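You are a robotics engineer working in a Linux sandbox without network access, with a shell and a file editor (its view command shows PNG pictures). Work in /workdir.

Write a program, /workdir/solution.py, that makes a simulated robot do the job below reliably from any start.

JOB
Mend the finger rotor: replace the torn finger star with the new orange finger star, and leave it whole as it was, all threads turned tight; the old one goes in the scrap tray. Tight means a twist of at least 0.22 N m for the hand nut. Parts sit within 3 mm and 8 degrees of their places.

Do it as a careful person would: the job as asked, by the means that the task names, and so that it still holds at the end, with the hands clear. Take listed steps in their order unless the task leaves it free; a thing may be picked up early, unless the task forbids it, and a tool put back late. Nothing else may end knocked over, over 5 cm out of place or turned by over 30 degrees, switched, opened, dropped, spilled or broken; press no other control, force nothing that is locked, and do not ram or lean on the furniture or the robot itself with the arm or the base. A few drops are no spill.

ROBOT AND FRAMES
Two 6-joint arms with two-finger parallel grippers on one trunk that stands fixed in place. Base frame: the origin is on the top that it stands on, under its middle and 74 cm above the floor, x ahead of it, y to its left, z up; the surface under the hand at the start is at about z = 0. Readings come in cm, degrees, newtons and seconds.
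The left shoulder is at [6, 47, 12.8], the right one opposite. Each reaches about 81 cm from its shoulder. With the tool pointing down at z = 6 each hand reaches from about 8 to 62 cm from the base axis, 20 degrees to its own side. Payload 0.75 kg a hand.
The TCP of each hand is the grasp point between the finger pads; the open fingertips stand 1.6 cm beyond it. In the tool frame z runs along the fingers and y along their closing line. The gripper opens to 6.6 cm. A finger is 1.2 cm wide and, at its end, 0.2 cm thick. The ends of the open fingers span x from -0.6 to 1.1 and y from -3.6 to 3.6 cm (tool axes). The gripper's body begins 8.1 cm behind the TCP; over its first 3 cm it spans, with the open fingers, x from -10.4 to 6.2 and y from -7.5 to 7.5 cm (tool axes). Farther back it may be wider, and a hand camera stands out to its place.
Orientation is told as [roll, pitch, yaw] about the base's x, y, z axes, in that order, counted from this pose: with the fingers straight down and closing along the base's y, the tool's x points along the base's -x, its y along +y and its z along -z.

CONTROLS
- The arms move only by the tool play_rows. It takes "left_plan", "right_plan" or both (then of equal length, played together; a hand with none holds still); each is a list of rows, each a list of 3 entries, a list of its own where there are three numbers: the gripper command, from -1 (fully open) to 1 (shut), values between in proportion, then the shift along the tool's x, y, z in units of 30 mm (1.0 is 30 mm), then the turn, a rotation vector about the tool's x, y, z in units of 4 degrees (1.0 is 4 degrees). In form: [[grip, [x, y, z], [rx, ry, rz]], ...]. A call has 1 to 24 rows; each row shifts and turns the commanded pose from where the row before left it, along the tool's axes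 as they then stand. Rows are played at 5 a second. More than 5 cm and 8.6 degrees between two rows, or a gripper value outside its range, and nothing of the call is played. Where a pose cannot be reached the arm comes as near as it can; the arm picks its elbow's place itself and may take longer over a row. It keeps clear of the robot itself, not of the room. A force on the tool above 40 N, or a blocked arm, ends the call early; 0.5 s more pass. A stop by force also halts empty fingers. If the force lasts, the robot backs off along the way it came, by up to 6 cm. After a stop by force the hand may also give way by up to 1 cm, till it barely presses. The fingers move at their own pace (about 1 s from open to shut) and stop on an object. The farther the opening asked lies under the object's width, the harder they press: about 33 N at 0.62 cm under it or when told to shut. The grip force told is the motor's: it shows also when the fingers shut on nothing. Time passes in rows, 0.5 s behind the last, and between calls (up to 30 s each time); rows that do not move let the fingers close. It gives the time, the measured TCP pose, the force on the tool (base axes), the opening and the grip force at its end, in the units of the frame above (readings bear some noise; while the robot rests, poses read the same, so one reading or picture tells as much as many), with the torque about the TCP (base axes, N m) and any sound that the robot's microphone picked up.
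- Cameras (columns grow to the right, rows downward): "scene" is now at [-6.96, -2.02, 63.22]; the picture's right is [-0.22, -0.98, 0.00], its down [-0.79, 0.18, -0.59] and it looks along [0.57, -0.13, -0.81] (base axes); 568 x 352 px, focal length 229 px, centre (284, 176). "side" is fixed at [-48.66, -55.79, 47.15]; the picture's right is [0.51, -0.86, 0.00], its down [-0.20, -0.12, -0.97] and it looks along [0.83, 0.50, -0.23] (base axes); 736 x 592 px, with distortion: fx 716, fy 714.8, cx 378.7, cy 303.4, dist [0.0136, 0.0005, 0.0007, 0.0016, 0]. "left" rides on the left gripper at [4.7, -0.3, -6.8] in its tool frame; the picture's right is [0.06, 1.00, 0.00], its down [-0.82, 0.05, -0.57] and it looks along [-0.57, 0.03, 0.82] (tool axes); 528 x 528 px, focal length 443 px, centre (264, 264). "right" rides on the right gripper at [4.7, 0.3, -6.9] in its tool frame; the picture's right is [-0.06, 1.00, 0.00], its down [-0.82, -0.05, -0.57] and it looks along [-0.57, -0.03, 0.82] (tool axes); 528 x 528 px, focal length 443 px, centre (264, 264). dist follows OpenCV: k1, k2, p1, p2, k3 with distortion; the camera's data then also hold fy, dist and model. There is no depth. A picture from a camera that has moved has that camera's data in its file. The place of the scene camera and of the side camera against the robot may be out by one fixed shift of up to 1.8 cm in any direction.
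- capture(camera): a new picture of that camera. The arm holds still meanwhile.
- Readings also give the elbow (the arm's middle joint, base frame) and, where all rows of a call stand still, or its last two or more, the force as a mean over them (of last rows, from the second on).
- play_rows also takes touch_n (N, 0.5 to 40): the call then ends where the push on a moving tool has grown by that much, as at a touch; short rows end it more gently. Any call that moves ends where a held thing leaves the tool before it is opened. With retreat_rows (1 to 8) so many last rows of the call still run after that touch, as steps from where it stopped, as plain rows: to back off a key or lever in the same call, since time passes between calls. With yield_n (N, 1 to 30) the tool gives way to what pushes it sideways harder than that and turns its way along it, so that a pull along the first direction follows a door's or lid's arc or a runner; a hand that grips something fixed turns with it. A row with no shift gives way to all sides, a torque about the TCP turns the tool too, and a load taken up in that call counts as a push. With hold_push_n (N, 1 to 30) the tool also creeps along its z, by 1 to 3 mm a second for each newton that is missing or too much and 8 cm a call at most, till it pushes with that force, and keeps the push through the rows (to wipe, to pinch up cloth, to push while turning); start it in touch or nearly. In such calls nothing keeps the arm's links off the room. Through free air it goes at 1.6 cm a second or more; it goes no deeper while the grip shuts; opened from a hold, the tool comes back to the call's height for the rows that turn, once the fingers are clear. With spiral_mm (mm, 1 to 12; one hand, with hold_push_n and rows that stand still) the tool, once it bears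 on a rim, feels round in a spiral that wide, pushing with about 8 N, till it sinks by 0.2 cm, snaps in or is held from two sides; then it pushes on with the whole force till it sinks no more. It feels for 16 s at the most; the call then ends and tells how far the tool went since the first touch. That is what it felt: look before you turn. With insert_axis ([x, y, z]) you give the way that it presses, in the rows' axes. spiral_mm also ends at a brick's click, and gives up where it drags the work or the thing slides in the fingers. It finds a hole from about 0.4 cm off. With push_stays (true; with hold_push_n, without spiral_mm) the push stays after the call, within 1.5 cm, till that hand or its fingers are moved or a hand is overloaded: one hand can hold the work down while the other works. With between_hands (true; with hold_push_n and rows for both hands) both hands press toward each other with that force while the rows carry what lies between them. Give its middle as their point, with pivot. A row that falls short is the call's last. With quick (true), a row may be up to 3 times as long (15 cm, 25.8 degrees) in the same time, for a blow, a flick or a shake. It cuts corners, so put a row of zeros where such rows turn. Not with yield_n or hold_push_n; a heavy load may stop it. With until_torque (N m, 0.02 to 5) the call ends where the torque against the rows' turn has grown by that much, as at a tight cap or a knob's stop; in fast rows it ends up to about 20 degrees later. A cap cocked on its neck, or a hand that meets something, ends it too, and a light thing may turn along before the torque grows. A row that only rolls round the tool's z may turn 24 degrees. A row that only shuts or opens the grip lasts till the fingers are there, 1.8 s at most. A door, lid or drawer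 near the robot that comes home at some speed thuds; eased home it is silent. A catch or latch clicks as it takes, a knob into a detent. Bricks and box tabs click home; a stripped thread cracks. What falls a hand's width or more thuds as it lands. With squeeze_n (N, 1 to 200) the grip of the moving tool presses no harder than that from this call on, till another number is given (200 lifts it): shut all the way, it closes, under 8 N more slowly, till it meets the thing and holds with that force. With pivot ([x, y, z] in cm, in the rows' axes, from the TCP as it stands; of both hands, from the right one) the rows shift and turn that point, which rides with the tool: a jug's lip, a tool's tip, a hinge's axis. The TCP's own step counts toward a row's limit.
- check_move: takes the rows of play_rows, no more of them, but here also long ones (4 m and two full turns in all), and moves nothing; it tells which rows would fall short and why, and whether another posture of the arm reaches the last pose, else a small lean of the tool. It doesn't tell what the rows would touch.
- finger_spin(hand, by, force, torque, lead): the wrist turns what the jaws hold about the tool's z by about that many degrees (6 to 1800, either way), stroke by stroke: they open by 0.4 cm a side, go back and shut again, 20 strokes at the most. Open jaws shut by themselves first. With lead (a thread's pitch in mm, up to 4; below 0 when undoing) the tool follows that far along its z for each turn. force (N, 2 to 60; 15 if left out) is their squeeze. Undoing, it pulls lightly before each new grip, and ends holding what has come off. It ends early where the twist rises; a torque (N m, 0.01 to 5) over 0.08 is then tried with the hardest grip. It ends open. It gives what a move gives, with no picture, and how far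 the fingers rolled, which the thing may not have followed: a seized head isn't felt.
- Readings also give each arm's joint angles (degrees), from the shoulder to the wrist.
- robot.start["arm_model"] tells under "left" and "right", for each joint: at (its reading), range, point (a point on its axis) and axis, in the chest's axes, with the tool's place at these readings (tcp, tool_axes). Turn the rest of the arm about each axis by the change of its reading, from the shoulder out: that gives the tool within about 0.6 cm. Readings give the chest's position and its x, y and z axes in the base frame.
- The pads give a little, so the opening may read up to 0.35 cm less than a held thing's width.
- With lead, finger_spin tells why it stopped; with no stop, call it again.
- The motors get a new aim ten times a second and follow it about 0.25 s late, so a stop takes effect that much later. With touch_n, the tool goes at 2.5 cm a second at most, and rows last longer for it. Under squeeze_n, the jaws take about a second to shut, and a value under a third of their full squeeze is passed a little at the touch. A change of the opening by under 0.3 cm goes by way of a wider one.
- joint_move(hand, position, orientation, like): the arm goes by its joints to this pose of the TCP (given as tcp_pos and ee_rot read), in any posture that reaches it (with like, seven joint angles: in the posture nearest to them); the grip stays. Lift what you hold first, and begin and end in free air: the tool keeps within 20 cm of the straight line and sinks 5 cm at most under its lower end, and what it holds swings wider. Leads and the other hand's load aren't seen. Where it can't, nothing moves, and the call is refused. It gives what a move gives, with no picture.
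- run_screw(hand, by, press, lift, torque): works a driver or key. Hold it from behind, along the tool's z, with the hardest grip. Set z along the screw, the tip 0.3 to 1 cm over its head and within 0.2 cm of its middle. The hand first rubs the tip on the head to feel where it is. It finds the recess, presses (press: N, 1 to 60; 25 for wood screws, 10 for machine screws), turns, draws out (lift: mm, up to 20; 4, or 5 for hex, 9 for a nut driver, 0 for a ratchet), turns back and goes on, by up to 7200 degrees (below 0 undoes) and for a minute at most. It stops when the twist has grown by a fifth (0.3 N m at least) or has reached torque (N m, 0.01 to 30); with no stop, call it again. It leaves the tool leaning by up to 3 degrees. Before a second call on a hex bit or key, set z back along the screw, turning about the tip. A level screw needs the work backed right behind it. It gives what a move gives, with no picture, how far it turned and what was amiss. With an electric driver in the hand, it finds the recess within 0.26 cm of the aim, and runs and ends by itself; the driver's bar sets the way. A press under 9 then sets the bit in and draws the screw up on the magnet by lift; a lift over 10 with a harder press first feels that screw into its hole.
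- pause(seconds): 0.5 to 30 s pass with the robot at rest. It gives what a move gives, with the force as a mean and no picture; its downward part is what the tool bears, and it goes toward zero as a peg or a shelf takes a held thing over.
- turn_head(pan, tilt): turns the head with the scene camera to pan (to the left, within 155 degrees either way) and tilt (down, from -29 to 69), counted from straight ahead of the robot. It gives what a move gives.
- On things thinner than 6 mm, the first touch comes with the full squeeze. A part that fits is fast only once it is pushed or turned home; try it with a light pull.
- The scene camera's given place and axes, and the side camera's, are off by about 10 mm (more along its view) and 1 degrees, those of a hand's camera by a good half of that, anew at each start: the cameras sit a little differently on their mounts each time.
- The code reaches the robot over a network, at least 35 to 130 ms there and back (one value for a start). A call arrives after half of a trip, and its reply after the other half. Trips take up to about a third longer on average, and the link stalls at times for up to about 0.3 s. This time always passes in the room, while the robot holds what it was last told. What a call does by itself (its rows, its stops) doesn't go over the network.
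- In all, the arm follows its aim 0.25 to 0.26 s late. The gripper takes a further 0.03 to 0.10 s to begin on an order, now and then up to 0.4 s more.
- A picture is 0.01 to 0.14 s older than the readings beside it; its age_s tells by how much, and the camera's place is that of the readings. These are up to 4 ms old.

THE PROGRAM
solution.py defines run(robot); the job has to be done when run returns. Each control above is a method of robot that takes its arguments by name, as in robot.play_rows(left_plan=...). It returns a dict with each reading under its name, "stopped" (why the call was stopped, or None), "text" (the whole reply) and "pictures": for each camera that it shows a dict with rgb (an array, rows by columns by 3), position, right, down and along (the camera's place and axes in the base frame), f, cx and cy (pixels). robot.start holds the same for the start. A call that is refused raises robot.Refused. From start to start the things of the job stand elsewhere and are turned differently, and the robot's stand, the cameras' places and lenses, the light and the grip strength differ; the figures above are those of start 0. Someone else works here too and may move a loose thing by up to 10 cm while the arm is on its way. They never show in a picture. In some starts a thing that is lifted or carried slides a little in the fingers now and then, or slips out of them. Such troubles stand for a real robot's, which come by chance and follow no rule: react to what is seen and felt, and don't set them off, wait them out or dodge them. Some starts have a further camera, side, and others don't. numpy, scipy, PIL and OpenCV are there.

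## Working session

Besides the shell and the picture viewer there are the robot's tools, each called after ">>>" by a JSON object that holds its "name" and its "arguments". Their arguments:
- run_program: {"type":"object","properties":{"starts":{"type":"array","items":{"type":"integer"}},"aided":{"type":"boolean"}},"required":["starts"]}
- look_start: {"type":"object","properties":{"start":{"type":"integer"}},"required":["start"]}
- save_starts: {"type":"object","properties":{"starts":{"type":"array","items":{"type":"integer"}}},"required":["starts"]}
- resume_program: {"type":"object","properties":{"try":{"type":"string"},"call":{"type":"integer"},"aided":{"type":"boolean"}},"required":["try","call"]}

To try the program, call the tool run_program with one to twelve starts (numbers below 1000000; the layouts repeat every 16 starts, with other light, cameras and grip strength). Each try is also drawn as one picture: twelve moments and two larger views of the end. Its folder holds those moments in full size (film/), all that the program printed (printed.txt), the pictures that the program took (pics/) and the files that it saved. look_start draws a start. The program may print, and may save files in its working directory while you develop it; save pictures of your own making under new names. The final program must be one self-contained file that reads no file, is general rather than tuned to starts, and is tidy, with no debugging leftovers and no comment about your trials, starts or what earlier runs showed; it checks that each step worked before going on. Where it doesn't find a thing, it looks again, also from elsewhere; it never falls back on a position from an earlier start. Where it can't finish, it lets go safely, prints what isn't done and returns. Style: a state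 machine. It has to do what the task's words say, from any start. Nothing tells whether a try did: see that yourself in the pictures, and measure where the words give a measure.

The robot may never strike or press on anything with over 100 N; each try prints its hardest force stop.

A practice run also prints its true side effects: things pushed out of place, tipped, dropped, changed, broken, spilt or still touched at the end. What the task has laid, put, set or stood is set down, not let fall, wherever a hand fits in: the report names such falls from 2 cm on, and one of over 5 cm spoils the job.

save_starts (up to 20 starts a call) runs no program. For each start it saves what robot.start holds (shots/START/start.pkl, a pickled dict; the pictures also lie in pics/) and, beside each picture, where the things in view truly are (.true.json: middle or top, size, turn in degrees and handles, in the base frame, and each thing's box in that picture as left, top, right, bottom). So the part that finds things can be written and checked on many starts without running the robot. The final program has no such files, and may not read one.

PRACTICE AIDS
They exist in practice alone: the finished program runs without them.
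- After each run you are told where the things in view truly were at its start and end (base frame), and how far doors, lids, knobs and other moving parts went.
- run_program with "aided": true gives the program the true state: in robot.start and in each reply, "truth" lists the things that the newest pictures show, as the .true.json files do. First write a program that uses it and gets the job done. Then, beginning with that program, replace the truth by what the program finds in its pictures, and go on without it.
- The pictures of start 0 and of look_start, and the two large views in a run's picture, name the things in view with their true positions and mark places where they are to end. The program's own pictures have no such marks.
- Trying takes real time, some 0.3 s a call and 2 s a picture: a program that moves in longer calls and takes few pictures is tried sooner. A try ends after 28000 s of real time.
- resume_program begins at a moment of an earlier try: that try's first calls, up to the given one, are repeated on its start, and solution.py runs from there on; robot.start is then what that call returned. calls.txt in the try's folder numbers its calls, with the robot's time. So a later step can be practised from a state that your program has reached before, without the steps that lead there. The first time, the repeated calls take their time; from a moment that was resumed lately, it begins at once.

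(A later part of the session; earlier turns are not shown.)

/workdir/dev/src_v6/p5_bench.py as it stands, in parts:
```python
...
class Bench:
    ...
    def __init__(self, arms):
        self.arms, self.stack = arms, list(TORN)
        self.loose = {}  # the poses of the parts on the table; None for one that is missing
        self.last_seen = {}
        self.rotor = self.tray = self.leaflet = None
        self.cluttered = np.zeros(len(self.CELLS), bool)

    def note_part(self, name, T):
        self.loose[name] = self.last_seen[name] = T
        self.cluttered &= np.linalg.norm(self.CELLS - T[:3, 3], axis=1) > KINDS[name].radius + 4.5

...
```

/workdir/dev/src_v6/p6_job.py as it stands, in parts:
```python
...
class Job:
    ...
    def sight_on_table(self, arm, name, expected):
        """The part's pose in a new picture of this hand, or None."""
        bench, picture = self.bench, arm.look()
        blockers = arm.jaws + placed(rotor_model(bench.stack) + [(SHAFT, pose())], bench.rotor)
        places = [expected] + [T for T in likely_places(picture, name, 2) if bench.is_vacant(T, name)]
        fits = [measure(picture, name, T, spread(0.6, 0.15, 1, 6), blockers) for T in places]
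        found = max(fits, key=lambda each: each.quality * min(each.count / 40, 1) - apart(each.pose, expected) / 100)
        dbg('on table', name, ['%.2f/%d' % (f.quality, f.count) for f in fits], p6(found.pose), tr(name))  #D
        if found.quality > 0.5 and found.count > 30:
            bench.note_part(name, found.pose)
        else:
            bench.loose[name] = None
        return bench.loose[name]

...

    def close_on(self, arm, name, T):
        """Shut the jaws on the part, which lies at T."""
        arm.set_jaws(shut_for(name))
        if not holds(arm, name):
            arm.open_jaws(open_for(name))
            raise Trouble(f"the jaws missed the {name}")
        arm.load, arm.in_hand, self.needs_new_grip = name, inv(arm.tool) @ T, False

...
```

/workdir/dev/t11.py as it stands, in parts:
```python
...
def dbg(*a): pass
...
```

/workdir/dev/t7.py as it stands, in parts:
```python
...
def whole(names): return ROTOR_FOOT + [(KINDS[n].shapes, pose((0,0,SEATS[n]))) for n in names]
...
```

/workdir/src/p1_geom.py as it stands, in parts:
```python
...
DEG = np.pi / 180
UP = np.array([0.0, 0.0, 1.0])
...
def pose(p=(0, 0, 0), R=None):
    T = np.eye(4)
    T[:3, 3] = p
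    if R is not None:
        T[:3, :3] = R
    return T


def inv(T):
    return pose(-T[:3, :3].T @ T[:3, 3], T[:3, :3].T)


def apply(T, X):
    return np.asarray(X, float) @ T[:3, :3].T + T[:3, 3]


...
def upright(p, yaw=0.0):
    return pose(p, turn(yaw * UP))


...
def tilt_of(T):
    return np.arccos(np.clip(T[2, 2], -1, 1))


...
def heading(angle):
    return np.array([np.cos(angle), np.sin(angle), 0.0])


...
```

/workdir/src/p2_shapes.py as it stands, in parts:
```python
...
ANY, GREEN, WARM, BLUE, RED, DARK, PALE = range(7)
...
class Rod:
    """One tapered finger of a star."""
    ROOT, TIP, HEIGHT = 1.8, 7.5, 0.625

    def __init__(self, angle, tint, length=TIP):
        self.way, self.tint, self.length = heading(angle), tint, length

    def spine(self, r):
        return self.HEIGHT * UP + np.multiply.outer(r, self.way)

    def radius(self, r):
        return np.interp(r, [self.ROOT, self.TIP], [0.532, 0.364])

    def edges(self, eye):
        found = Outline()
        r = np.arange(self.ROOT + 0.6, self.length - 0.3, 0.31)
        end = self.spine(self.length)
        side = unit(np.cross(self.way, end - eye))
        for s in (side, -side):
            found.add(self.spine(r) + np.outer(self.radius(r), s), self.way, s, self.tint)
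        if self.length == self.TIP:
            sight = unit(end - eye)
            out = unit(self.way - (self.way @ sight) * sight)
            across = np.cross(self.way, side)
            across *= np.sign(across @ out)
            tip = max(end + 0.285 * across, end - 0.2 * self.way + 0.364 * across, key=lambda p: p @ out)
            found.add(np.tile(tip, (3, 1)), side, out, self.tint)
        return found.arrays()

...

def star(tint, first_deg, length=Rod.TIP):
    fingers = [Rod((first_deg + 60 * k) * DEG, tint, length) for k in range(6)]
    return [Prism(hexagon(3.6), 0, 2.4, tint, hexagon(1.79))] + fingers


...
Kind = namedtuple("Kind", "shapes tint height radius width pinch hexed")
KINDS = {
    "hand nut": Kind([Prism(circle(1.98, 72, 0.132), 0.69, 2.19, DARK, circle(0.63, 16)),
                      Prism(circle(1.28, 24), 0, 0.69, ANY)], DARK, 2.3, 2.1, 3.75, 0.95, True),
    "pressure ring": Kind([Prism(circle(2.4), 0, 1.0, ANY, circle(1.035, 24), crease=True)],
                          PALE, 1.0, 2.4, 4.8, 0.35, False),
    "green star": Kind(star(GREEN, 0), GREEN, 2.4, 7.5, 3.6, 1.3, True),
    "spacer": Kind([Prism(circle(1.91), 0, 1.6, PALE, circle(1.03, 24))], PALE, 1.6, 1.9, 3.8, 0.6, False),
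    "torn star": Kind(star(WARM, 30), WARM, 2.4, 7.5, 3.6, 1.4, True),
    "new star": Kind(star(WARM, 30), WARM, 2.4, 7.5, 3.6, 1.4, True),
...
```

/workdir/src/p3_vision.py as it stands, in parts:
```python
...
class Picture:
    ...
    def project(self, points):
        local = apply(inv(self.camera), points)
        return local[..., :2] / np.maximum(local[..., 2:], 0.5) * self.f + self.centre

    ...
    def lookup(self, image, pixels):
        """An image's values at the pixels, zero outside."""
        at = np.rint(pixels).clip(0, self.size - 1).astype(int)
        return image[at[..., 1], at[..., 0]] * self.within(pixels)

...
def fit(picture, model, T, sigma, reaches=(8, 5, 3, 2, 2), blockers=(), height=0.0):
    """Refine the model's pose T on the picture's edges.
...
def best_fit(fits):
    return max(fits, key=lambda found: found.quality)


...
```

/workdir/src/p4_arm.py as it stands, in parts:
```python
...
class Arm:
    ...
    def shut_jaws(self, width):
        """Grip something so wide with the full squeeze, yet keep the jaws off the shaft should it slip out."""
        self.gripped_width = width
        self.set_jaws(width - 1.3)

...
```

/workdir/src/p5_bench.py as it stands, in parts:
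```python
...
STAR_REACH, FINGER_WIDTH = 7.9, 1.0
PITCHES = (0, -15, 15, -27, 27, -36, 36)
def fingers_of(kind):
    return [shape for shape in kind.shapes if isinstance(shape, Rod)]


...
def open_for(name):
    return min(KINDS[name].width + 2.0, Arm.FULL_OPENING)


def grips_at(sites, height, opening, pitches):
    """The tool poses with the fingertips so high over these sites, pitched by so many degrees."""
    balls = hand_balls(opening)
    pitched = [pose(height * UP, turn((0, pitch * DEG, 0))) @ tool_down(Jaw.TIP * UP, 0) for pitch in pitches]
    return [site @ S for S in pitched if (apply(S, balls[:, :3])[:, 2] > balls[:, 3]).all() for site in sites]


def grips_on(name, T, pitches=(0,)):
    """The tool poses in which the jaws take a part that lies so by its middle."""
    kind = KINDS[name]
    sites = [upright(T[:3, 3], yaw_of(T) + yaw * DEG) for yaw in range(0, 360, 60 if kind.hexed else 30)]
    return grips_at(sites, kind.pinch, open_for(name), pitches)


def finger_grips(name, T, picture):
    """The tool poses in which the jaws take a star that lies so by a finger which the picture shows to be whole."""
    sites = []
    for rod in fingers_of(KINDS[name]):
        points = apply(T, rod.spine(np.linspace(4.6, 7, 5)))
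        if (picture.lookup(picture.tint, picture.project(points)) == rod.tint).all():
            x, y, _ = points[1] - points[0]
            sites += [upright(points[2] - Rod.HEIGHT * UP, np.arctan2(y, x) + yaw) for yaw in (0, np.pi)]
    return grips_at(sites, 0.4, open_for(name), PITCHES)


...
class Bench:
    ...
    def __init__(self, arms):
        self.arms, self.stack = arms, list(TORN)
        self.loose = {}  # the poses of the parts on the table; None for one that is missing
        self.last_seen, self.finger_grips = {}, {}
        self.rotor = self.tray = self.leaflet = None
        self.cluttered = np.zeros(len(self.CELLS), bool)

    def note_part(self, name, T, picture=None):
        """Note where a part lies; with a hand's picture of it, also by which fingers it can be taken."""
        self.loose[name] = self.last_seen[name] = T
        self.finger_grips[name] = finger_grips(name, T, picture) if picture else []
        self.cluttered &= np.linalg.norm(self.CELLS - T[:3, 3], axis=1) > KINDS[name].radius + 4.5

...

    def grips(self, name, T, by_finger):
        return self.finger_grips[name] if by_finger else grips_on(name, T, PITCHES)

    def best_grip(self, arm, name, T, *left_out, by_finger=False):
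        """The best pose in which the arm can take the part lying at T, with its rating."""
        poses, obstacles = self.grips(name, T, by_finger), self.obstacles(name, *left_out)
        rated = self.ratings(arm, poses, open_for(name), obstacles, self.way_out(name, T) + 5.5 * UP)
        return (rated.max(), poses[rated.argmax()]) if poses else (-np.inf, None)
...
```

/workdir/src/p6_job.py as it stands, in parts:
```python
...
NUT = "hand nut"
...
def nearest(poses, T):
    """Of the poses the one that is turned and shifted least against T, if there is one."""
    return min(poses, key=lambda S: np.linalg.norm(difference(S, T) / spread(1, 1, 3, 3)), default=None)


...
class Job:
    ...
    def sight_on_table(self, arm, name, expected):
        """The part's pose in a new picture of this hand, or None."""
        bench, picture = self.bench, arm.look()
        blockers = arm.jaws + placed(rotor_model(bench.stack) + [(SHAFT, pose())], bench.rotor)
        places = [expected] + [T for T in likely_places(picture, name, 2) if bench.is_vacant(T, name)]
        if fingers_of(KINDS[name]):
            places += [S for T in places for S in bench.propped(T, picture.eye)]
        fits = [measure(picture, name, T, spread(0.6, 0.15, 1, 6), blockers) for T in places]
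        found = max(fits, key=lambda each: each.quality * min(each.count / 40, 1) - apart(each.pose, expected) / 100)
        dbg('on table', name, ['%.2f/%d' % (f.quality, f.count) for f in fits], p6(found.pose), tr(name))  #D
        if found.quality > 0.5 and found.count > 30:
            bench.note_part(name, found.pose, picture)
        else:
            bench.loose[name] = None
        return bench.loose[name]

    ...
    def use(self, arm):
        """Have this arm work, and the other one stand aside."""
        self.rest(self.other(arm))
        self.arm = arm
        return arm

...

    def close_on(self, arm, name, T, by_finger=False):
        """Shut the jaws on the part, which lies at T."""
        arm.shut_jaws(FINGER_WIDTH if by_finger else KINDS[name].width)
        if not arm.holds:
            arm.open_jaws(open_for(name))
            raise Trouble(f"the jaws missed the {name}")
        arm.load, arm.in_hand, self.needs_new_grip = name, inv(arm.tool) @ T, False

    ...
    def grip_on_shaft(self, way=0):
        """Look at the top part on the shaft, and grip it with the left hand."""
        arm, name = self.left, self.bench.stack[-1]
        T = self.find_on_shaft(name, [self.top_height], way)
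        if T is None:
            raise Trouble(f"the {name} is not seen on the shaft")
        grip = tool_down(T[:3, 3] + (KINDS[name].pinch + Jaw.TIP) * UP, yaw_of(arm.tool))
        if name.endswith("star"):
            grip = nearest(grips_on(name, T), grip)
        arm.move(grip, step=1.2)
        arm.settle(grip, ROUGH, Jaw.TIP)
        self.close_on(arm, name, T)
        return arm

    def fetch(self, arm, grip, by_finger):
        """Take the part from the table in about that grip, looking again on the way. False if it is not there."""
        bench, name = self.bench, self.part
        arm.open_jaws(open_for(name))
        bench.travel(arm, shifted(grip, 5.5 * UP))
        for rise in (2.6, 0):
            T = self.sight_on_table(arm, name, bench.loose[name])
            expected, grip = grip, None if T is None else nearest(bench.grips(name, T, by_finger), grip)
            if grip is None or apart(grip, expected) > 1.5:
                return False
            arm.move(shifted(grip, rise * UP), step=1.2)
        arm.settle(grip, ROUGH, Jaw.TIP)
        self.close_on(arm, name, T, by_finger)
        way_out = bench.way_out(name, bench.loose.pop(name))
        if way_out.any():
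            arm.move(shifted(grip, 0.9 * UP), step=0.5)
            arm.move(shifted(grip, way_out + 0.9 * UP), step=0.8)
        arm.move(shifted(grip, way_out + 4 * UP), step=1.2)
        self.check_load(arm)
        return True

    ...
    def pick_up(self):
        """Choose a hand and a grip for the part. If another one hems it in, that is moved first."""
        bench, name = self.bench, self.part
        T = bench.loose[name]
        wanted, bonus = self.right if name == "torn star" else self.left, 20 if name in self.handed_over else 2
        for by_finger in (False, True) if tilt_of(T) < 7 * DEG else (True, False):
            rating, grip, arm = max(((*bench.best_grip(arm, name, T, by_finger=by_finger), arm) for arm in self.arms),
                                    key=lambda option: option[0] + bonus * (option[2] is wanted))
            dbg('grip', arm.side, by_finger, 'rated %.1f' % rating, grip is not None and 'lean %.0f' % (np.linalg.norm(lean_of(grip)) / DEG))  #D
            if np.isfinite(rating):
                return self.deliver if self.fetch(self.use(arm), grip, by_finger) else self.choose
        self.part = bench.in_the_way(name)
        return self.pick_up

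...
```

```bash
cd /workdir && cat src/p4_arm.py; cat dev/hack.py; cat dev/final.sh dev/build.sh
```

```text
# -------------------------------------------------------------------- arms

class Trouble(Exception):
    """A step did not work."""


class Chain:
    """The kinematics of one arm, as the robot's own model gives them."""

    def __init__(self, start, side):
        model = start["arm_model"][side]
        self.moving = [k for k, (low, high) in enumerate(model["range"]) if high > low]
        chest = pose(start["chest position"], Rotation.from_matrix(np.array(start["chest axes"]).T).as_matrix())
        self.rest = np.radians(model["at"])[self.moving]
        self.limits = np.radians(model["range"])[self.moving]
        self.points = apply(chest, model["point"])[self.moving]
        self.axes = unit(np.array(model["axis"])[self.moving]) @ chest[:3, :3].T
        self.tool = chest @ pose(model["tcp"], Rotation.from_matrix(np.array(model["tool_axes"]).T).as_matrix())
        self.shoulder = self.points[1]
        self.upper, self.fore, self.hand = (np.linalg.norm(b - a) for a, b in (
            self.points[[1, 2]], self.points[[2, 4]], (self.points[4], self.tool[:3, 3])))
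        self.rest_angles = self.planar(self.tool)

    def forward(self, q):
        """The tool's pose and the Jacobian at the joint angles q."""
        T, points, axes = np.eye(4), [], []
        for point, axis, R in zip(self.points, self.axes, turn(self.axes * (q - self.rest)[:, None])):
            points.append(apply(T, point))
            axes.append(T[:3, :3] @ axis)
            T = T @ pose(point - R @ point, R)
        T = T @ self.tool
        return T, np.c_[np.cross(axes, T[:3, 3] - np.array(points)), axes].T

    def planar(self, T):
        """Joint angles for a tool that points about down, each up to a constant; None out of reach."""
        upper, fore = self.upper, self.fore
        wrist = T[:3, 3] - self.hand * T[:3, 2] - self.shoulder
        reach = np.linalg.norm(wrist)
        if reach > upper + fore - 0.3 or np.hypot(*wrist[:2]) < 12:
            return None
        bearing = np.arctan2(wrist[1], wrist[0])
        bend = np.arccos((reach ** 2 - upper ** 2 - fore ** 2) / (2 * upper * fore))
        lean = np.arccos(wrist[2] / reach) - np.arctan2(fore * np.sin(bend), upper + fore * np.cos(bend))
        pitch = np.arctan2(T[:3, 2] @ heading(bearing), T[2, 2]) % (2 * np.pi)
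        return np.array([bearing * np.sign(self.axes[0, 2]), lean, bend, 0, pitch - lean - bend,
                         (yaw_of(T) - bearing) * np.sign(self.axes[5, 2])])

    def guess(self, T, margin=4 * DEG):
        """Joint angles near those of the pose; None where the arm cannot take it."""
        angles = self.planar(T)
        if angles is None:
            return None
        q = wrap(self.rest + angles - self.rest_angles)
        if abs(T[:3, 2] @ heading(self.bearing(T[:3, 3]) + np.pi / 2)) > 0.05:
            q = self.solve(T, q)
        return q if ((q > self.limits[:, 0] + margin) & (q < self.limits[:, 1] - margin)).all() else None

    def bearing(self, p):
        return np.arctan2(*(p - self.shoulder)[1::-1])

    def ceiling(self, T):
        """The greatest height to which the tool can be raised from the pose."""
        hand = self.hand * T[:3, 2]
        room = (self.upper + self.fore - 0.9) ** 2 - np.square((T[:3, 3] - hand - self.shoulder)[:2]).sum()
        return self.shoulder[2] + np.sqrt(room) + hand[2] if room > 0 else -np.inf

    def bones(self, T):
        """The shoulder, the elbow, the wrist and the TCP."""
        wrist = T[:3, 3] - self.hand * T[:3, 2]
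        way, reach = unit(wrist - self.shoulder), np.linalg.norm(wrist - self.shoulder)
        along = min((reach ** 2 + self.upper ** 2 - self.fore ** 2) / (2 * reach), self.upper)
        elbow = self.shoulder + along * way + np.sqrt(self.upper ** 2 - along ** 2) * unit(UP - way[2] * way)
        return np.array([self.shoulder, elbow, wrist, T[:3, 3]])

    def solve(self, T, q):
        for _ in range(20):
            now, J = self.forward(q)
            error = difference(T, now)
            if np.abs(error).max() < 1e-4:
                break
            step = np.linalg.solve(J.T @ J + 1e-6 * np.eye(6), J.T @ error)
            q = q + step * min(1, 0.3 / np.abs(step).max())
        return q


class Arm:
    """One arm, moved in true poses.

    The joints' zero errors and the camera's mount come from the calibration. Friction gives each
    joint a dead band; its aim within that band is tracked, and the slack is taken up ahead of a move.
    """
    DEAD_BAND = np.array([0.17, 1.1, 0.42, 0.2, 0.3, 0.33]) * DEG
    STIFFNESS = np.array([1.5, 1.6, 2.9, 0.25, 0.75, 0.12]) / DEG
    FELT_SHARE = np.array([0.3, 0.45, 0.4, 0, 0.3, 0])
    FELT_BIAS = np.array([0, -0.3, 0, 0, 0, 0]) * DEG
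    FULL_OPENING = 6.6

    def __init__(self, robot, side):
        self.robot, self.side, self.chain = robot, side, Chain(robot.start, side)
        self.note(robot.start)
        self.zero_error, self.aim, self.grip = np.zeros(6), self.q, -1.0
        self.told_mount = inv(self.chain.forward(self.q)[0]) @ Picture.told_pose(robot.start["pictures"][side])
        self.mount = self.told_mount
        self.load = self.in_hand = self.gripped_width = None

    def note(self, reply):
        """Take in the readings of a reply."""
        side, self.reply = self.side, reply
        axes = Rotation.from_euler("xyz", reply[side + "_ee_rot"], degrees=True).as_matrix() @ TOOL_DOWN
        angles = np.radians(reply[side + "_joint angles"])[self.chain.moving]
        self.q = self.chain.solve(pose(reply[side + "_tcp_pos"], axes), angles)
        self.opening = reply[side + "_width"]
        self.force, self.torque = (np.array(reply[side + name]) for name in ("_ft_force", "_ft_torque"))

    def felt_slack(self):
        """How far the joints' aims lie from their angles, judged by the motors' torques."""
        T, J = self.chain.forward(self.q)
        at_wrist = J[:3, :3] + np.cross(J[3:, :3].T, -self.chain.hand * T[:3, 2]).T
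        return -np.r_[self.force @ at_wrist / 100, self.torque @ J[3:, 3:]] / self.STIFFNESS - self.FELT_BIAS

    def take_as_free(self):
        """An arm that touches nothing is within the dead bands of its aims."""
        tracked, felt = np.clip([self.aim - self.q, self.felt_slack()], -self.DEAD_BAND, self.DEAD_BAND)
        self.aim = self.q + tracked + self.FELT_SHARE * (felt - tracked)

    def command_for(self, aim):
        """The pose to command so that the joints, which sag under the arm's weight, take this aim."""
        shoulder, _, wrist, _ = self.chain.bones(self.chain.forward(aim)[0])
        sag = np.array([0, 0.15 + 0.023 * np.hypot(*(wrist - shoulder)[:2]), 0.4, 0, 0, 0]) * DEG
        return self.chain.forward(aim - sag)[0]

    @property
    def tool(self):
        return self.chain.forward(self.q + self.zero_error)[0]

    @property
    def carried(self):
        """The pose of the load."""
        return self.tool @ self.in_hand

    @property
    def jaws(self):
        return [(jaws(self.opening), self.tool)]

    @property
    def blockers(self):
        """What the hand and its load hide from the camera."""
        return self.jaws + ([(KINDS[self.load].shapes, self.carried)] if self.load else [])

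    def reaches(self, T):
        return T[2, 3] <= self.chain.ceiling(T) and self.chain.guess(T) is not None

    def joints_for(self, T):
        q = self.chain.guess(T, margin=0)
        if q is None:
            raise Trouble(f"the {self.side} arm cannot reach {np.round(T[:3, 3], 1)}")
        return self.chain.solve(T, q) - self.zero_error

    def look(self):
        shot = self.robot.capture(camera=self.side)["pictures"][self.side]
        return Picture(shot, self.tool @ self.mount)

    def still(self, rows):
        return [[self.grip, [0, 0, 0], [0, 0, 0]]] * rows

    def play(self, rows, **options):
        """Gives why the call was stopped, if so."""
        self.note(self.robot.play_rows(**{self.side + "_plan": rows}, **options))
        if self.reply["stopped"]:
            self.aim = self.q + self.felt_slack()
        return self.reply["stopped"]

    def take_aims(self, aims, rest):
        """Give the joints these aims in turn, then stand still for some rows."""
        rows, commands = [], [self.command_for(aim) for aim in [self.aim] + aims]
        for A, B in zip(commands, commands[1:]):
            step = difference(inv(A) @ B, pose())
            n = int(np.ceil(max(np.linalg.norm(step[:3]) / 4.9, np.linalg.norm(step[3:]) / (8.4 * DEG), 1e-6)))
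            rows += [[self.grip, (step[:3] / 3 / n).tolist(), (step[3:] / (4 * DEG) / n).tolist()]] * n
        rows += self.still(rest)
        self.aim = aims[-1]
        for k in range(0, len(rows), 24):
            if self.play(rows[k:k + 24]):
                raise Trouble(f"the {self.side} arm was {self.reply['stopped']}")

    def drive(self, path):
        """Take the joints through a list of angles, one row each."""
        aims, slack = [], self.aim - self.q
        for last, q in zip([self.q] + path, path):
            slack = np.clip(slack + (q - last) * self.DEAD_BAND / (0.02 * DEG), -self.DEAD_BAND, self.DEAD_BAND)
            aims.append(q + slack)
        self.take_aims(aims, rest=1)
        self.take_as_free()

    def move(self, T, step=3.5):
        """Go straight to the pose, by so much a row."""
        here, goal = self.tool, self.joints_for(T)
        distance = np.linalg.norm(T[:3, 3] - here[:3, 3])
        some = [self.chain.forward(self.q + (goal - self.q) * u)[0] for u in np.linspace(0, 1, 5)]
        swing = sum(np.linalg.norm(difference(A, B)[3:]) for A, B in zip(some, some[1:]))
        n = int(np.ceil(max(distance / step, swing / (7.2 * DEG), 1e-6)))
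        path = []
        for u in np.arange(1, n + 1) / n:
            q = self.q + (goal - self.q) * u + self.zero_error
            on_line = pose(here[:3, 3] + (T[:3, 3] - here[:3, 3]) * u, self.chain.forward(q)[0][:3, :3])
            path.append(self.chain.solve(on_line, q) - self.zero_error)
        self.drive(path)

    def glide(self, poses):
        """Go through closely spaced poses, leaving out those that a row can span."""
        kept = [self.tool]
        for T, following in zip(poses, poses[1:]):
            step = difference(following, kept[-1])
            if np.linalg.norm(step[:3]) > 3.5 or np.linalg.norm(step[3:]) > 7.5 * DEG:
                kept.append(T)
        self.drive([self.joints_for(T) for T in kept[1:] + poses[-1:]])

    def settle(self, T, tolerance, ahead, tries=8):
        """Creep up on the pose until the point so far ahead of the TCP is within the tolerance.

        Joints that have little to do are left at rest, and the others make up for them.
        """
        target = T @ pose(ahead * UP)
        for _ in range(tries):
            now, J = self.chain.forward(self.q + self.zero_error)
            error = difference(target, now @ pose(ahead * UP)) / tolerance
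            if np.abs(error).max() <= 1:
                return
            J[:3] += np.cross(J[3:].T, ahead * now[:3, 2]).T
            J /= tolerance[:, None]
            free, step = list(range(6)), np.linalg.solve(J, error)
            for joint in (1, 2, 5, 0, 3, 4):
                fewer = [k for k in free if k != joint]
                trial = np.zeros(6)
                trial[fewer] = np.linalg.lstsq(J[:, fewer], error, rcond=None)[0] if fewer else []
                if np.abs(error - J @ trial).max() < 0.6:
                    free, step = fewer, trial
            self.drive([self.q + step])

    def bear(self, push):
        """Bear down with so many newtons (below zero: pull up), by the shoulder alone. Gives the rise."""
        height, slack = self.tool[2, 3], np.zeros(6)
        lever = -self.chain.forward(self.q)[1][2, 1] / 100
        slack[1] = np.sign(push) * self.DEAD_BAND[1] + push * lever / self.STIFFNESS[1]
        self.take_aims([self.q + slack], rest=2)
        return self.tool[2, 3] - height

    def carry_to(self, height, step):
        """Take the load straight up or down till its underside is at this height."""
        self.move(shifted(self.tool, (height - self.carried[2, 3]) * UP), step)

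    def touch_down(self, height):
        """Bear down lightly till the load stands at about this height, and take the push off again."""
        for _ in range(4):
            if self.bear(3) > -0.1 or self.carried[2, 3] < height + 0.05:
                break
        self.bear(0)

    def roll_room(self, way):
        """How far the hand can still turn that way, with its sign."""
        return self.chain.limits[5, int(way > 0)] - way * 12 * DEG - self.q[5]

    def roll(self, angle, step=24 * DEG, **options):
        """Turn the hand about its own axis, anticlockwise as seen from above. Gives why it stopped early, if so."""
        n = int(np.ceil(abs(angle) / step))
        for k in range(0, n, 24):
            rows = [[self.grip, [0, 0, 0], [0, 0, float(-angle / n / (4 * DEG))]]] * min(24, n - k)
            self.aim = self.aim + np.eye(6)[5] * angle / n * len(rows)
            if self.play(rows, **options):
                break
        return self.reply["stopped"] if n else None

    def set_jaws(self, opening):
        self.grip = float(np.clip(1 - 2 * opening / self.FULL_OPENING, -1, 1))
        self.play(self.still(1))

    def open_jaws(self, opening):
        self.set_jaws(opening)
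        self.take_as_free()

    def shut_jaws(self, width):
        """Grip something so wide with the full squeeze, yet keep the jaws off the shaft should it slip out."""
        self.gripped_width = width
        self.set_jaws(width - 1.3)

    @property
    def holds(self):
        """Whether the jaws stand at about the width of what they were shut on."""
        return abs(self.opening - self.gripped_width) < 0.75


class Calibration:
    """Joint zero errors, camera mounts and the rotor's pose, from pictures of the jaws and the rotor."""
    PRIOR = np.r_[np.array([1.2, 0.6, 0.6, 2.5, 2.0, 2.5]) * DEG, spread(0.7, 0.7, 0.4, 0.4)]

    def __init__(self, arms, rotor):
        self.arms, self.rough_rotor, self.rotor = arms, rotor, rotor
        self.x, self.sights = np.zeros(3 + 12 * len(arms)), []

    def unpack(self, x, arm):
        own = x[3 + 12 * self.arms.index(arm):][:12]
        rotor = self.rough_rotor @ upright((x[0], x[1], 0), x[2])
        return rotor, own[:6], arm.told_mount @ twist(own[6:])

    def add_jaws(self, arm, picture):
        """Gives whether the picture shows the arm's jaws well enough to learn from."""
        picture = picture.taken_from(arm.told_mount)
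        found = fit_mount(picture, arm.opening)
        dbg('jaws q %.2f' % found.quality)  #D
        if found.quality > 0.8:
            self.add(arm, picture, found)
        return found.quality > 0.8

    def add_rotor(self, arm, picture, is_first):
        """Gives whether the picture shows the rotor well enough to learn from. An arm's first view may be far off."""
        model, T = rotor_model(TORN), self.rotor
        if is_first:
            _, T = sweep(picture, model, T, grid(span(8, 0.5), span(8, 0.5), span(2, 2)), span(12, 4) * DEG, 3)
        found = fit(picture, model, T, spread(2, 2, 4, 6), (20, 14, 10, 7, 5, 3, 2, 2), arm.jaws, 12)
        dbg('view q %.2f' % found.quality, found.count, d6(found.pose, self.rotor))  #D
        if found.quality > 0.6:
            self.add(arm, picture, found, 12)
        return found.quality > 0.6

    def add(self, arm, picture, found, height=None):
        """Add a fit of the rotor (about the point so high on its axis), or of the jaws."""
        floor = spread(0.01, 0.01, 0.1, 0.1) if height is None else spread(0.03, 0.03, 0.08, 0.08)
        weight = np.linalg.inv(np.linalg.cholesky(found.covariance + np.diag(floor ** 2)))
        self.sights.append((arm, arm.q, inv(picture.camera) @ found.pose, height, weight))
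        self.x = least_squares(self.misfit, self.x, loss="soft_l1", f_scale=3, max_nfev=12).x
        for each in self.arms:
            self.rotor, each.zero_error, each.mount = self.unpack(self.x, each)

    def misfit(self, x):
        rows = [x / np.r_[3, 3, 10 * DEG, np.tile(self.PRIOR, len(self.arms))]]
        for arm, q, seen, height, weight in self.sights:
            rotor, zero_error, mount = self.unpack(x, arm)
            if height is None:
                rows.append(weight @ difference(mount @ seen, pose()))
            else:
                camera, up = arm.chain.forward(q + zero_error)[0] @ mount, pose(height * UP)
                rows.append(weight @ difference(camera @ seen @ up, rotor @ up))
        return np.concatenate(rows)
_deliver, _run2 = Job.deliver, run
def deliver(s):
    arm, name = s.arm, s.part
    rng = np.random.default_rng(int(abs(arm.zero_error).sum() * 1e9))
    if hasattr(s, 'dropped') or name != ('green star' if rng.random() < 0.4 else 'torn star'):
        return _deliver(s)
    s.dropped = True
    d, ang = rng.uniform(10.5, 13), rng.uniform(-190, -130) if name == 'torn star' else rng.uniform(30, 150)
    arm.move(shifted(arm.tool, d * heading(ang * DEG)), step=3)
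    arm.set_jaws(5.6); s.robot.pause(seconds=1.0)
    raise Trouble('TEST DROP of the %s, %.1f cm toward %.0f' % (name, d, ang))
def run(robot):
    star = [t['centre'] for t in robot.start['truth'] if t['name'] == 'orange finger star' and t['centre'][2] < 2][0]
    Job.deliver = deliver if np.hypot(star[0] - 23.2, star[1] + 10.4) > 0.3 else _deliver
    _run2(robot)
#!/bin/bash
cd /workdir; cat src/p*.py | grep -v '#D$' > solution.py; python3 -m py_compile solution.py
awk 'length > 120 {print "long: " FNR": "length}' solution.py; grep -n -E 'dbg|[^a-z_]tr\(|[^a-z_]d6\(|[^a-z_]p6\(|truth|open\(' solution.py; wc -l solution.py
#!/bin/bash
# dev/build.sh [run call]  : development build, optionally replaying an earlier run
cd /workdir; (cat src/p*.py; [ -n "$1" ] && echo "REPLAY=('$1',$2)"; cat dev/harness.py) > solution.py; python3 -m py_compile solution.py
```

```bash
cd /workdir && cp -r src dev/src_v7a && python3 - <<'E'
import re
def sub(f,a,b,n=1):
    s=open(f).read(); assert s.count(a)==n,(f,a,s.count(a)); open(f,'w').write(s.replace(a,b))
f='src/p2_shapes.py'
sub(f,'''    """One tapered finger of a star."""
    ROOT, TIP, HEIGHT = 1.8, 7.5, 0.625

    def __init__(self, angle, tint, length=TIP):
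        self.way, self.tint, self.length = heading(angle), tint, length
''','''    """One tapered finger of a star, or the stub of one."""
    ROOT, STUB, TIP, HEIGHT = 1.8, 3.4, 7.5, 0.625

    def __init__(self, angle, tint, is_whole):
        self.way, self.tint, self.is_whole = heading(angle), tint, is_whole
        self.length = self.TIP if is_whole else self.STUB
''')
sub(f,"        if self.length == self.TIP:\n","        if self.is_whole:\n")
sub(f,'''def star(tint, first_deg, length=Rod.TIP):
    fingers = [Rod((first_deg + 60 * k) * DEG, tint, length) for k in range(6)]
''','''def star(tint, first_deg, torn_off=()):
    fingers = [Rod((first_deg + 60 * k) * DEG, tint, k not in torn_off) for k in range(6)]
''')
sub(f,'''"torn star": Kind(star(WARM, 30), WARM''','''"torn star": Kind(star(WARM, 30, torn_off=(2, 5)), WARM''')
f='src/p5_bench.py'
sub(f,'''def finger_grips(name, T, picture):
    """The tool poses in which the jaws take a star that lies so by a finger which the picture shows to be whole."""
    sites = []
    for rod in fingers_of(KINDS[name]):
        points = apply(T, rod.spine(np.linspace(4.6, 7, 5)))
        if (picture.lookup(picture.tint, picture.project(points)) == rod.tint).all():
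            x, y, _ = points[1] - points[0]
            sites += [upright(points[2] - Rod.HEIGHT * UP, np.arctan2(y, x) + yaw) for yaw in (0, np.pi)]
    return grips_at(sites, 0.4, open_for(name), PITCHES)
''','''def finger_grips(name, T, pitches):
    """The tool poses in which the jaws take a star that lies so by a finger, with its hub in the camera's view."""
    places = [apply(T, rod.spine(5.8)) - Rod.HEIGHT * UP for rod in fingers_of(KINDS[name]) if rod.is_whole]
    sites = [upright(p, np.arctan2(*(T[:3, 3] - p)[1::-1])) for p in places]
    return grips_at(sites, 0.4, open_for(name), pitches)
''')
sub(f,"        self.last_seen, self.finger_grips = {}, {}\n","        self.last_seen = {}\n")
sub(f,'''    def note_part(self, name, T, picture=None):
        """Note where a part lies; with a hand's picture of it, also by which fingers it can be taken."""
        self.loose[name] = self.last_seen[name] = T
        self.finger_grips[name] = finger_grips(name, T, picture) if picture else []
''','''    def note_part(self, name, T):
        self.loose[name] = self.last_seen[name] = T
''')
sub(f,'''    def grips(self, name, T, by_finger):
        return self.finger_grips[name] if by_finger else grips_on(name, T, PITCHES)

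    def best_grip(self, arm, name, T, *left_out, by_finger=False):
        """The best pose in which the arm can take the part lying at T, with its rating."""
        poses, obstacles = self.grips(name, T, by_finger), self.obstacles(name, *left_out)
''','''    def best_grip(self, arm, name, T, *left_out, grips=grips_on):
        """The best of the grips in which the arm can take the part lying at T, with its rating."""
        poses, obstacles = grips(name, T, PITCHES), self.obstacles(name, *left_out)
''')
f='src/p6_job.py'
sub(f,"bench.note_part(name, found.pose, picture)","bench.note_part(name, found.pose)")
sub(f,'''    kind = KINDS[name]
    return best_fit(fit(picture, [(kind.shapes, pose())], T @ upright((0, 0, 0), yaw * DEG), sigma,
                        (14, 10, 7, 5, 3, 2, 2), blockers, kind.height / 2)
                    for yaw in ((0, -20, 20) if name == NUT else (0,)))
''','''    kind, yaws = KINDS[name], {NUT: (0, -20, 20), "torn star": (0, -60, 60)}.get(name, (0,))
    return best_fit(fit(picture, [(kind.shapes, pose())], T @ upright((0, 0, 0), yaw * DEG), sigma,
                        (14, 10, 7, 5, 3, 2, 2), blockers, kind.height / 2) for yaw in yaws)
''')
sub(f,'''    def close_on(self, arm, name, T, by_finger=False):
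        """Shut the jaws on the part, which lies at T."""
        arm.shut_jaws(FINGER_WIDTH if by_finger else KINDS[name].width)
''','''    def close_on(self, arm, name, T):
        """Shut the jaws on the part, which lies at T."""
        is_by_finger = np.hypot(*(inv(arm.tool) @ T)[:2, 3]) > Rod.STUB
        arm.shut_jaws(FINGER_WIDTH if is_by_finger else KINDS[name].width)
''')
sub(f,'''    def fetch(self, arm, grip, by_finger):
        """Take the part from the table in about that grip, looking again on the way. False if it is not there."""''','''    def fetch(self, arm, grip, grips):
        """Take the part from the table in that one of the grips, looking again on the way. False if it is not there."""''')
sub(f,"nearest(bench.grips(name, T, by_finger), grip)","nearest(grips(name, T, PITCHES), grip)")
sub(f,"self.close_on(arm, name, T, by_finger)","self.close_on(arm, name, T)")
sub(f,'''        for by_finger in (False, True) if tilt_of(T) < 7 * DEG else (True, False):
            rating, grip, arm = max(((*bench.best_grip(arm, name, T, by_finger=by_finger), arm) for arm in self.arms),''','''        for grips in (grips_on, finger_grips) if tilt_of(T) < 7 * DEG else (finger_grips, grips_on):
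            rating, grip, arm = max(((*bench.best_grip(arm, name, T, grips=grips), arm) for arm in self.arms),''')
sub(f,"dbg('grip', arm.side, by_finger,","dbg('grip', arm.side, grips.__name__,")
sub(f,"self.fetch(self.use(arm), grip, by_finger)","self.fetch(self.use(arm), grip, grips)")
E
grep -n "by_finger\|\.length" src/*.py; sed -n 1,200p dev/t11.py; cat dev/harness.py
```

```text
src/p2_shapes.py:52:        self.length = self.TIP if is_whole else self.STUB
src/p2_shapes.py:62:        r = np.arange(self.ROOT + 0.6, self.length - 0.3, 0.31)
src/p2_shapes.py:63:        end = self.spine(self.length)
src/p2_shapes.py:80:        r = r.clip(self.ROOT, self.length - 0.2)
src/p3_vision.py:163:                inside = shape.spine(np.linspace(2.5, shape.length - 0.2, 7))
src/p6_job.py:222:        is_by_finger = np.hypot(*(inv(arm.tool) @ T)[:2, 3]) > Rod.STUB
src/p6_job.py:223:        arm.shut_jaws(FINGER_WIDTH if is_by_finger else KINDS[name].width)
"""dry run of the planning: the real state machine with perfect arms and eyes"""
exec(open('/workdir/dev/lib.py').read())
import warnings; warnings.simplefilter('error',RuntimeWarning)
class R:
    class Refused(Exception): pass
def dbg(*a): pass
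def tr(n): return ''
def put(arm,T): arm.q=arm.aim=arm.joints_for(T)
Arm.move=lambda s,T,step=0: put(s,T)
Arm.glide=lambda s,ps: [put(s,T) for T in ps[-1:]]
Arm.settle=lambda *a,**k: None
def _jaws(s,o): s.opening=max(o,KINDS[job.part].width)
Arm.set_jaws=_jaws
Arm.touch_down=lambda s,h: s.carry_to(h,1)
class Dry(Job):
    def look_over(s): s.stand_aside()
    def overviews(s): yield pic
    def sight_on_table(s,arm,name,T): s.bench.note_part(name,T); return T
    def sight_on_shaft(s,arm,name,h): return s.bench.rotor@pose(h[0]*UP)
    def sight_rotor(s,*a): return s.bench.rotor
    def check_load(s,arm): s.needs_new_grip|=sits_askew(arm)
    def unscrew(s): s.lift_off_shaft(s.grip_on_shaft(way=1)); return s.deliver
    def screw_on(s): s.offer_to_shaft(s.arm,-1); s.let_go(s.arm); s.arm.move(at_height(s.arm.tool,CLEAR_OF_SHAFT)); s.bench.stack.append(NUT); s.tight=True; return s.choose
    def set_down(s,arm,st):
        out.append('%s %s>%d,%d'%(arm.load[:3],arm.side[0],*st[:2,3].round())); Job.set_down(s,arm,st)
    def pick_up(s):
        if HEM and s.part==HEM[0] and not hasattr(s,'hemmed'):
            s.hemmed=1; G=s.bench.loose.get(HEM[1],s.bench.rotor); s.bench.note_part(s.part,at_height(G@pose(float(HEM[2])*heading(float(HEM[3])*DEG)),0)); out.append('HEM %s'%[round(s.bench.best_grip(a,s.part,s.bench.loose[s.part])[0],1) for a in s.arms])
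        if s.part in('new star','torn star'): out.append('get %s %s'%(s.part[:3],['%.1f'%s.bench.best_grip(a,s.part,s.bench.loose[s.part])[0] for a in s.arms]))
        return Job.pick_up(s)
    def survey(s): return s.choose
_print=print
import os; HEM=os.environ.get('HEM','').split(',') if os.environ.get('HEM') else None
for s in sys.argv[1:]:
    s,*mv=s.split(':'); s=int(s)
    r=R(); r.start=d=pickle.load(open(f'shots/{s}/start.pkl','rb')); pic=Picture(d['pictures']['scene'],Picture.told_pose(d['pictures']['scene']))
    job=Dry(r); b=job.bench
    f=find_rotor(pic); rot=pose((23.5,0 if s==3 else 5,0))
    f2=fit(pic,rotor_model(TORN),shifted(rot,f[:3,3]-rot[:3,3]),spread(1.5,1.5,1,1),(3,2,2),height=8)
    pic.camera=rot@inv(f2.pose)@pic.camera; b.rotor=rot; b.tray=find_tray(pic); b.leaflet=find_leaflet(pic); b.map_clutter(pic); b.note_part('new star',likely_places(pic,'new star')[0])
    if mv: b.note_part('new star',shifted(b.loose['new star'],(*map(float,mv),0)))
    out=['new at %d,%d'%tuple(b.loose['new star'][:2,3].round())]; t=time.time()
    print=lambda *a: out.append(' '.join(map(str,a))[:60].replace('The rotor is mended, its nut is tight and the torn star lies','OK'))
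    job.run()
    _print(s,' | '.join(o for o in out if HEM or o[:3] not in('han','pre','gre','spa')).replace("'",''),'%.1f'%(time.time()-t),flush=True)


# ======================================================= development harness
import pickle, time, traceback, os
np.set_printoptions(precision=2, suppress=True, linewidth=200)
_log = []
_notes = open("notes.txt", "w")
_replay = pickle.load(open('/workdir/runs/%s/log.pkl' % REPLAY[0], 'rb'))[:REPLAY[1] + 1] if 'REPLAY' in globals() else []
def dbg(*a):
    print('[%d]' % (len(_log) - 1), *a, file=_notes, flush=True)
def d6(A, B):
    return difference(A, B) * [1, 1, 1, 1 / DEG, 1 / DEG, 1 / DEG]
def p6(T):
    return d6(T, pose())
class _Log:
    def __init__(s, robot):
        s.robot, s.start, s.Refused = robot, _replay[0][2] if _replay else robot.start, robot.Refused
        _log.append(('start', {}, s.start))
    def __getattr__(s, n):
        def f(**kw):
            if len(_log) < len(_replay):
                assert _replay[len(_log)][0] == n, ('replay differs', len(_log), n)
                _log.append(_replay[len(_log)]); return _log[-1][2]
            r = getattr(s.robot, n)(**kw); _log.append((n, kw, r))
            side = kw.get('hand') or ('left' if 'left_plan' in kw else 'right' if 'right_plan' in kw else None)
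            if side and n != 'check_move':
                extra = [l for l in r['text'].split('\n') if not l.startswith(('time', 'left_', 'right_', 'chest', 'head', 'left joints', 'right joints'))]
                dbg('   .', '' if n == 'play_rows' else n, side[0], len(kw.get(side + '_plan', [])), {k: v for k, v in kw.items() if not k.endswith('_plan') and k != 'hand'} or '', 't', r['time'], r[side + '_tcp_pos'], r[side + '_ee_rot'],
                    'F', r[side + '_ft_force'], 'T', r[side + '_ft_torque'], 'w', r[side + '_width'], r[side + '_grasp_force'], 'STOP ' + str(r['stopped']) if r['stopped'] else '', [e for e in extra if not e.startswith('stopped')] or '')
            return r
        return f
_run = run
def run(robot):
    t = time.time()
    try:
        _run(_Log(robot))
    except Exception:
        dbg(traceback.format_exc()); print(traceback.format_exc()[-600:])
    dbg('real %.0f s, cpu %.0f s' % (time.time() - t, time.process_time()))
    pickle.dump(_log, open('log.pkl', 'wb'))
def tr(name):
    n = {'new star': 'orange finger star', 'green star': 'green finger star', 'torn star': 'torn finger star'}.get(name, name)
    return [(t['centre'], t['yaw'], t['tilt']) for t in _log[-1][2].get('truth', []) if t['name'] == n and not (abs(t['centre'][0] - 23.5) < .2 and t['centre'][2] < 10.5 and t['centre'][2] > 4)]
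```

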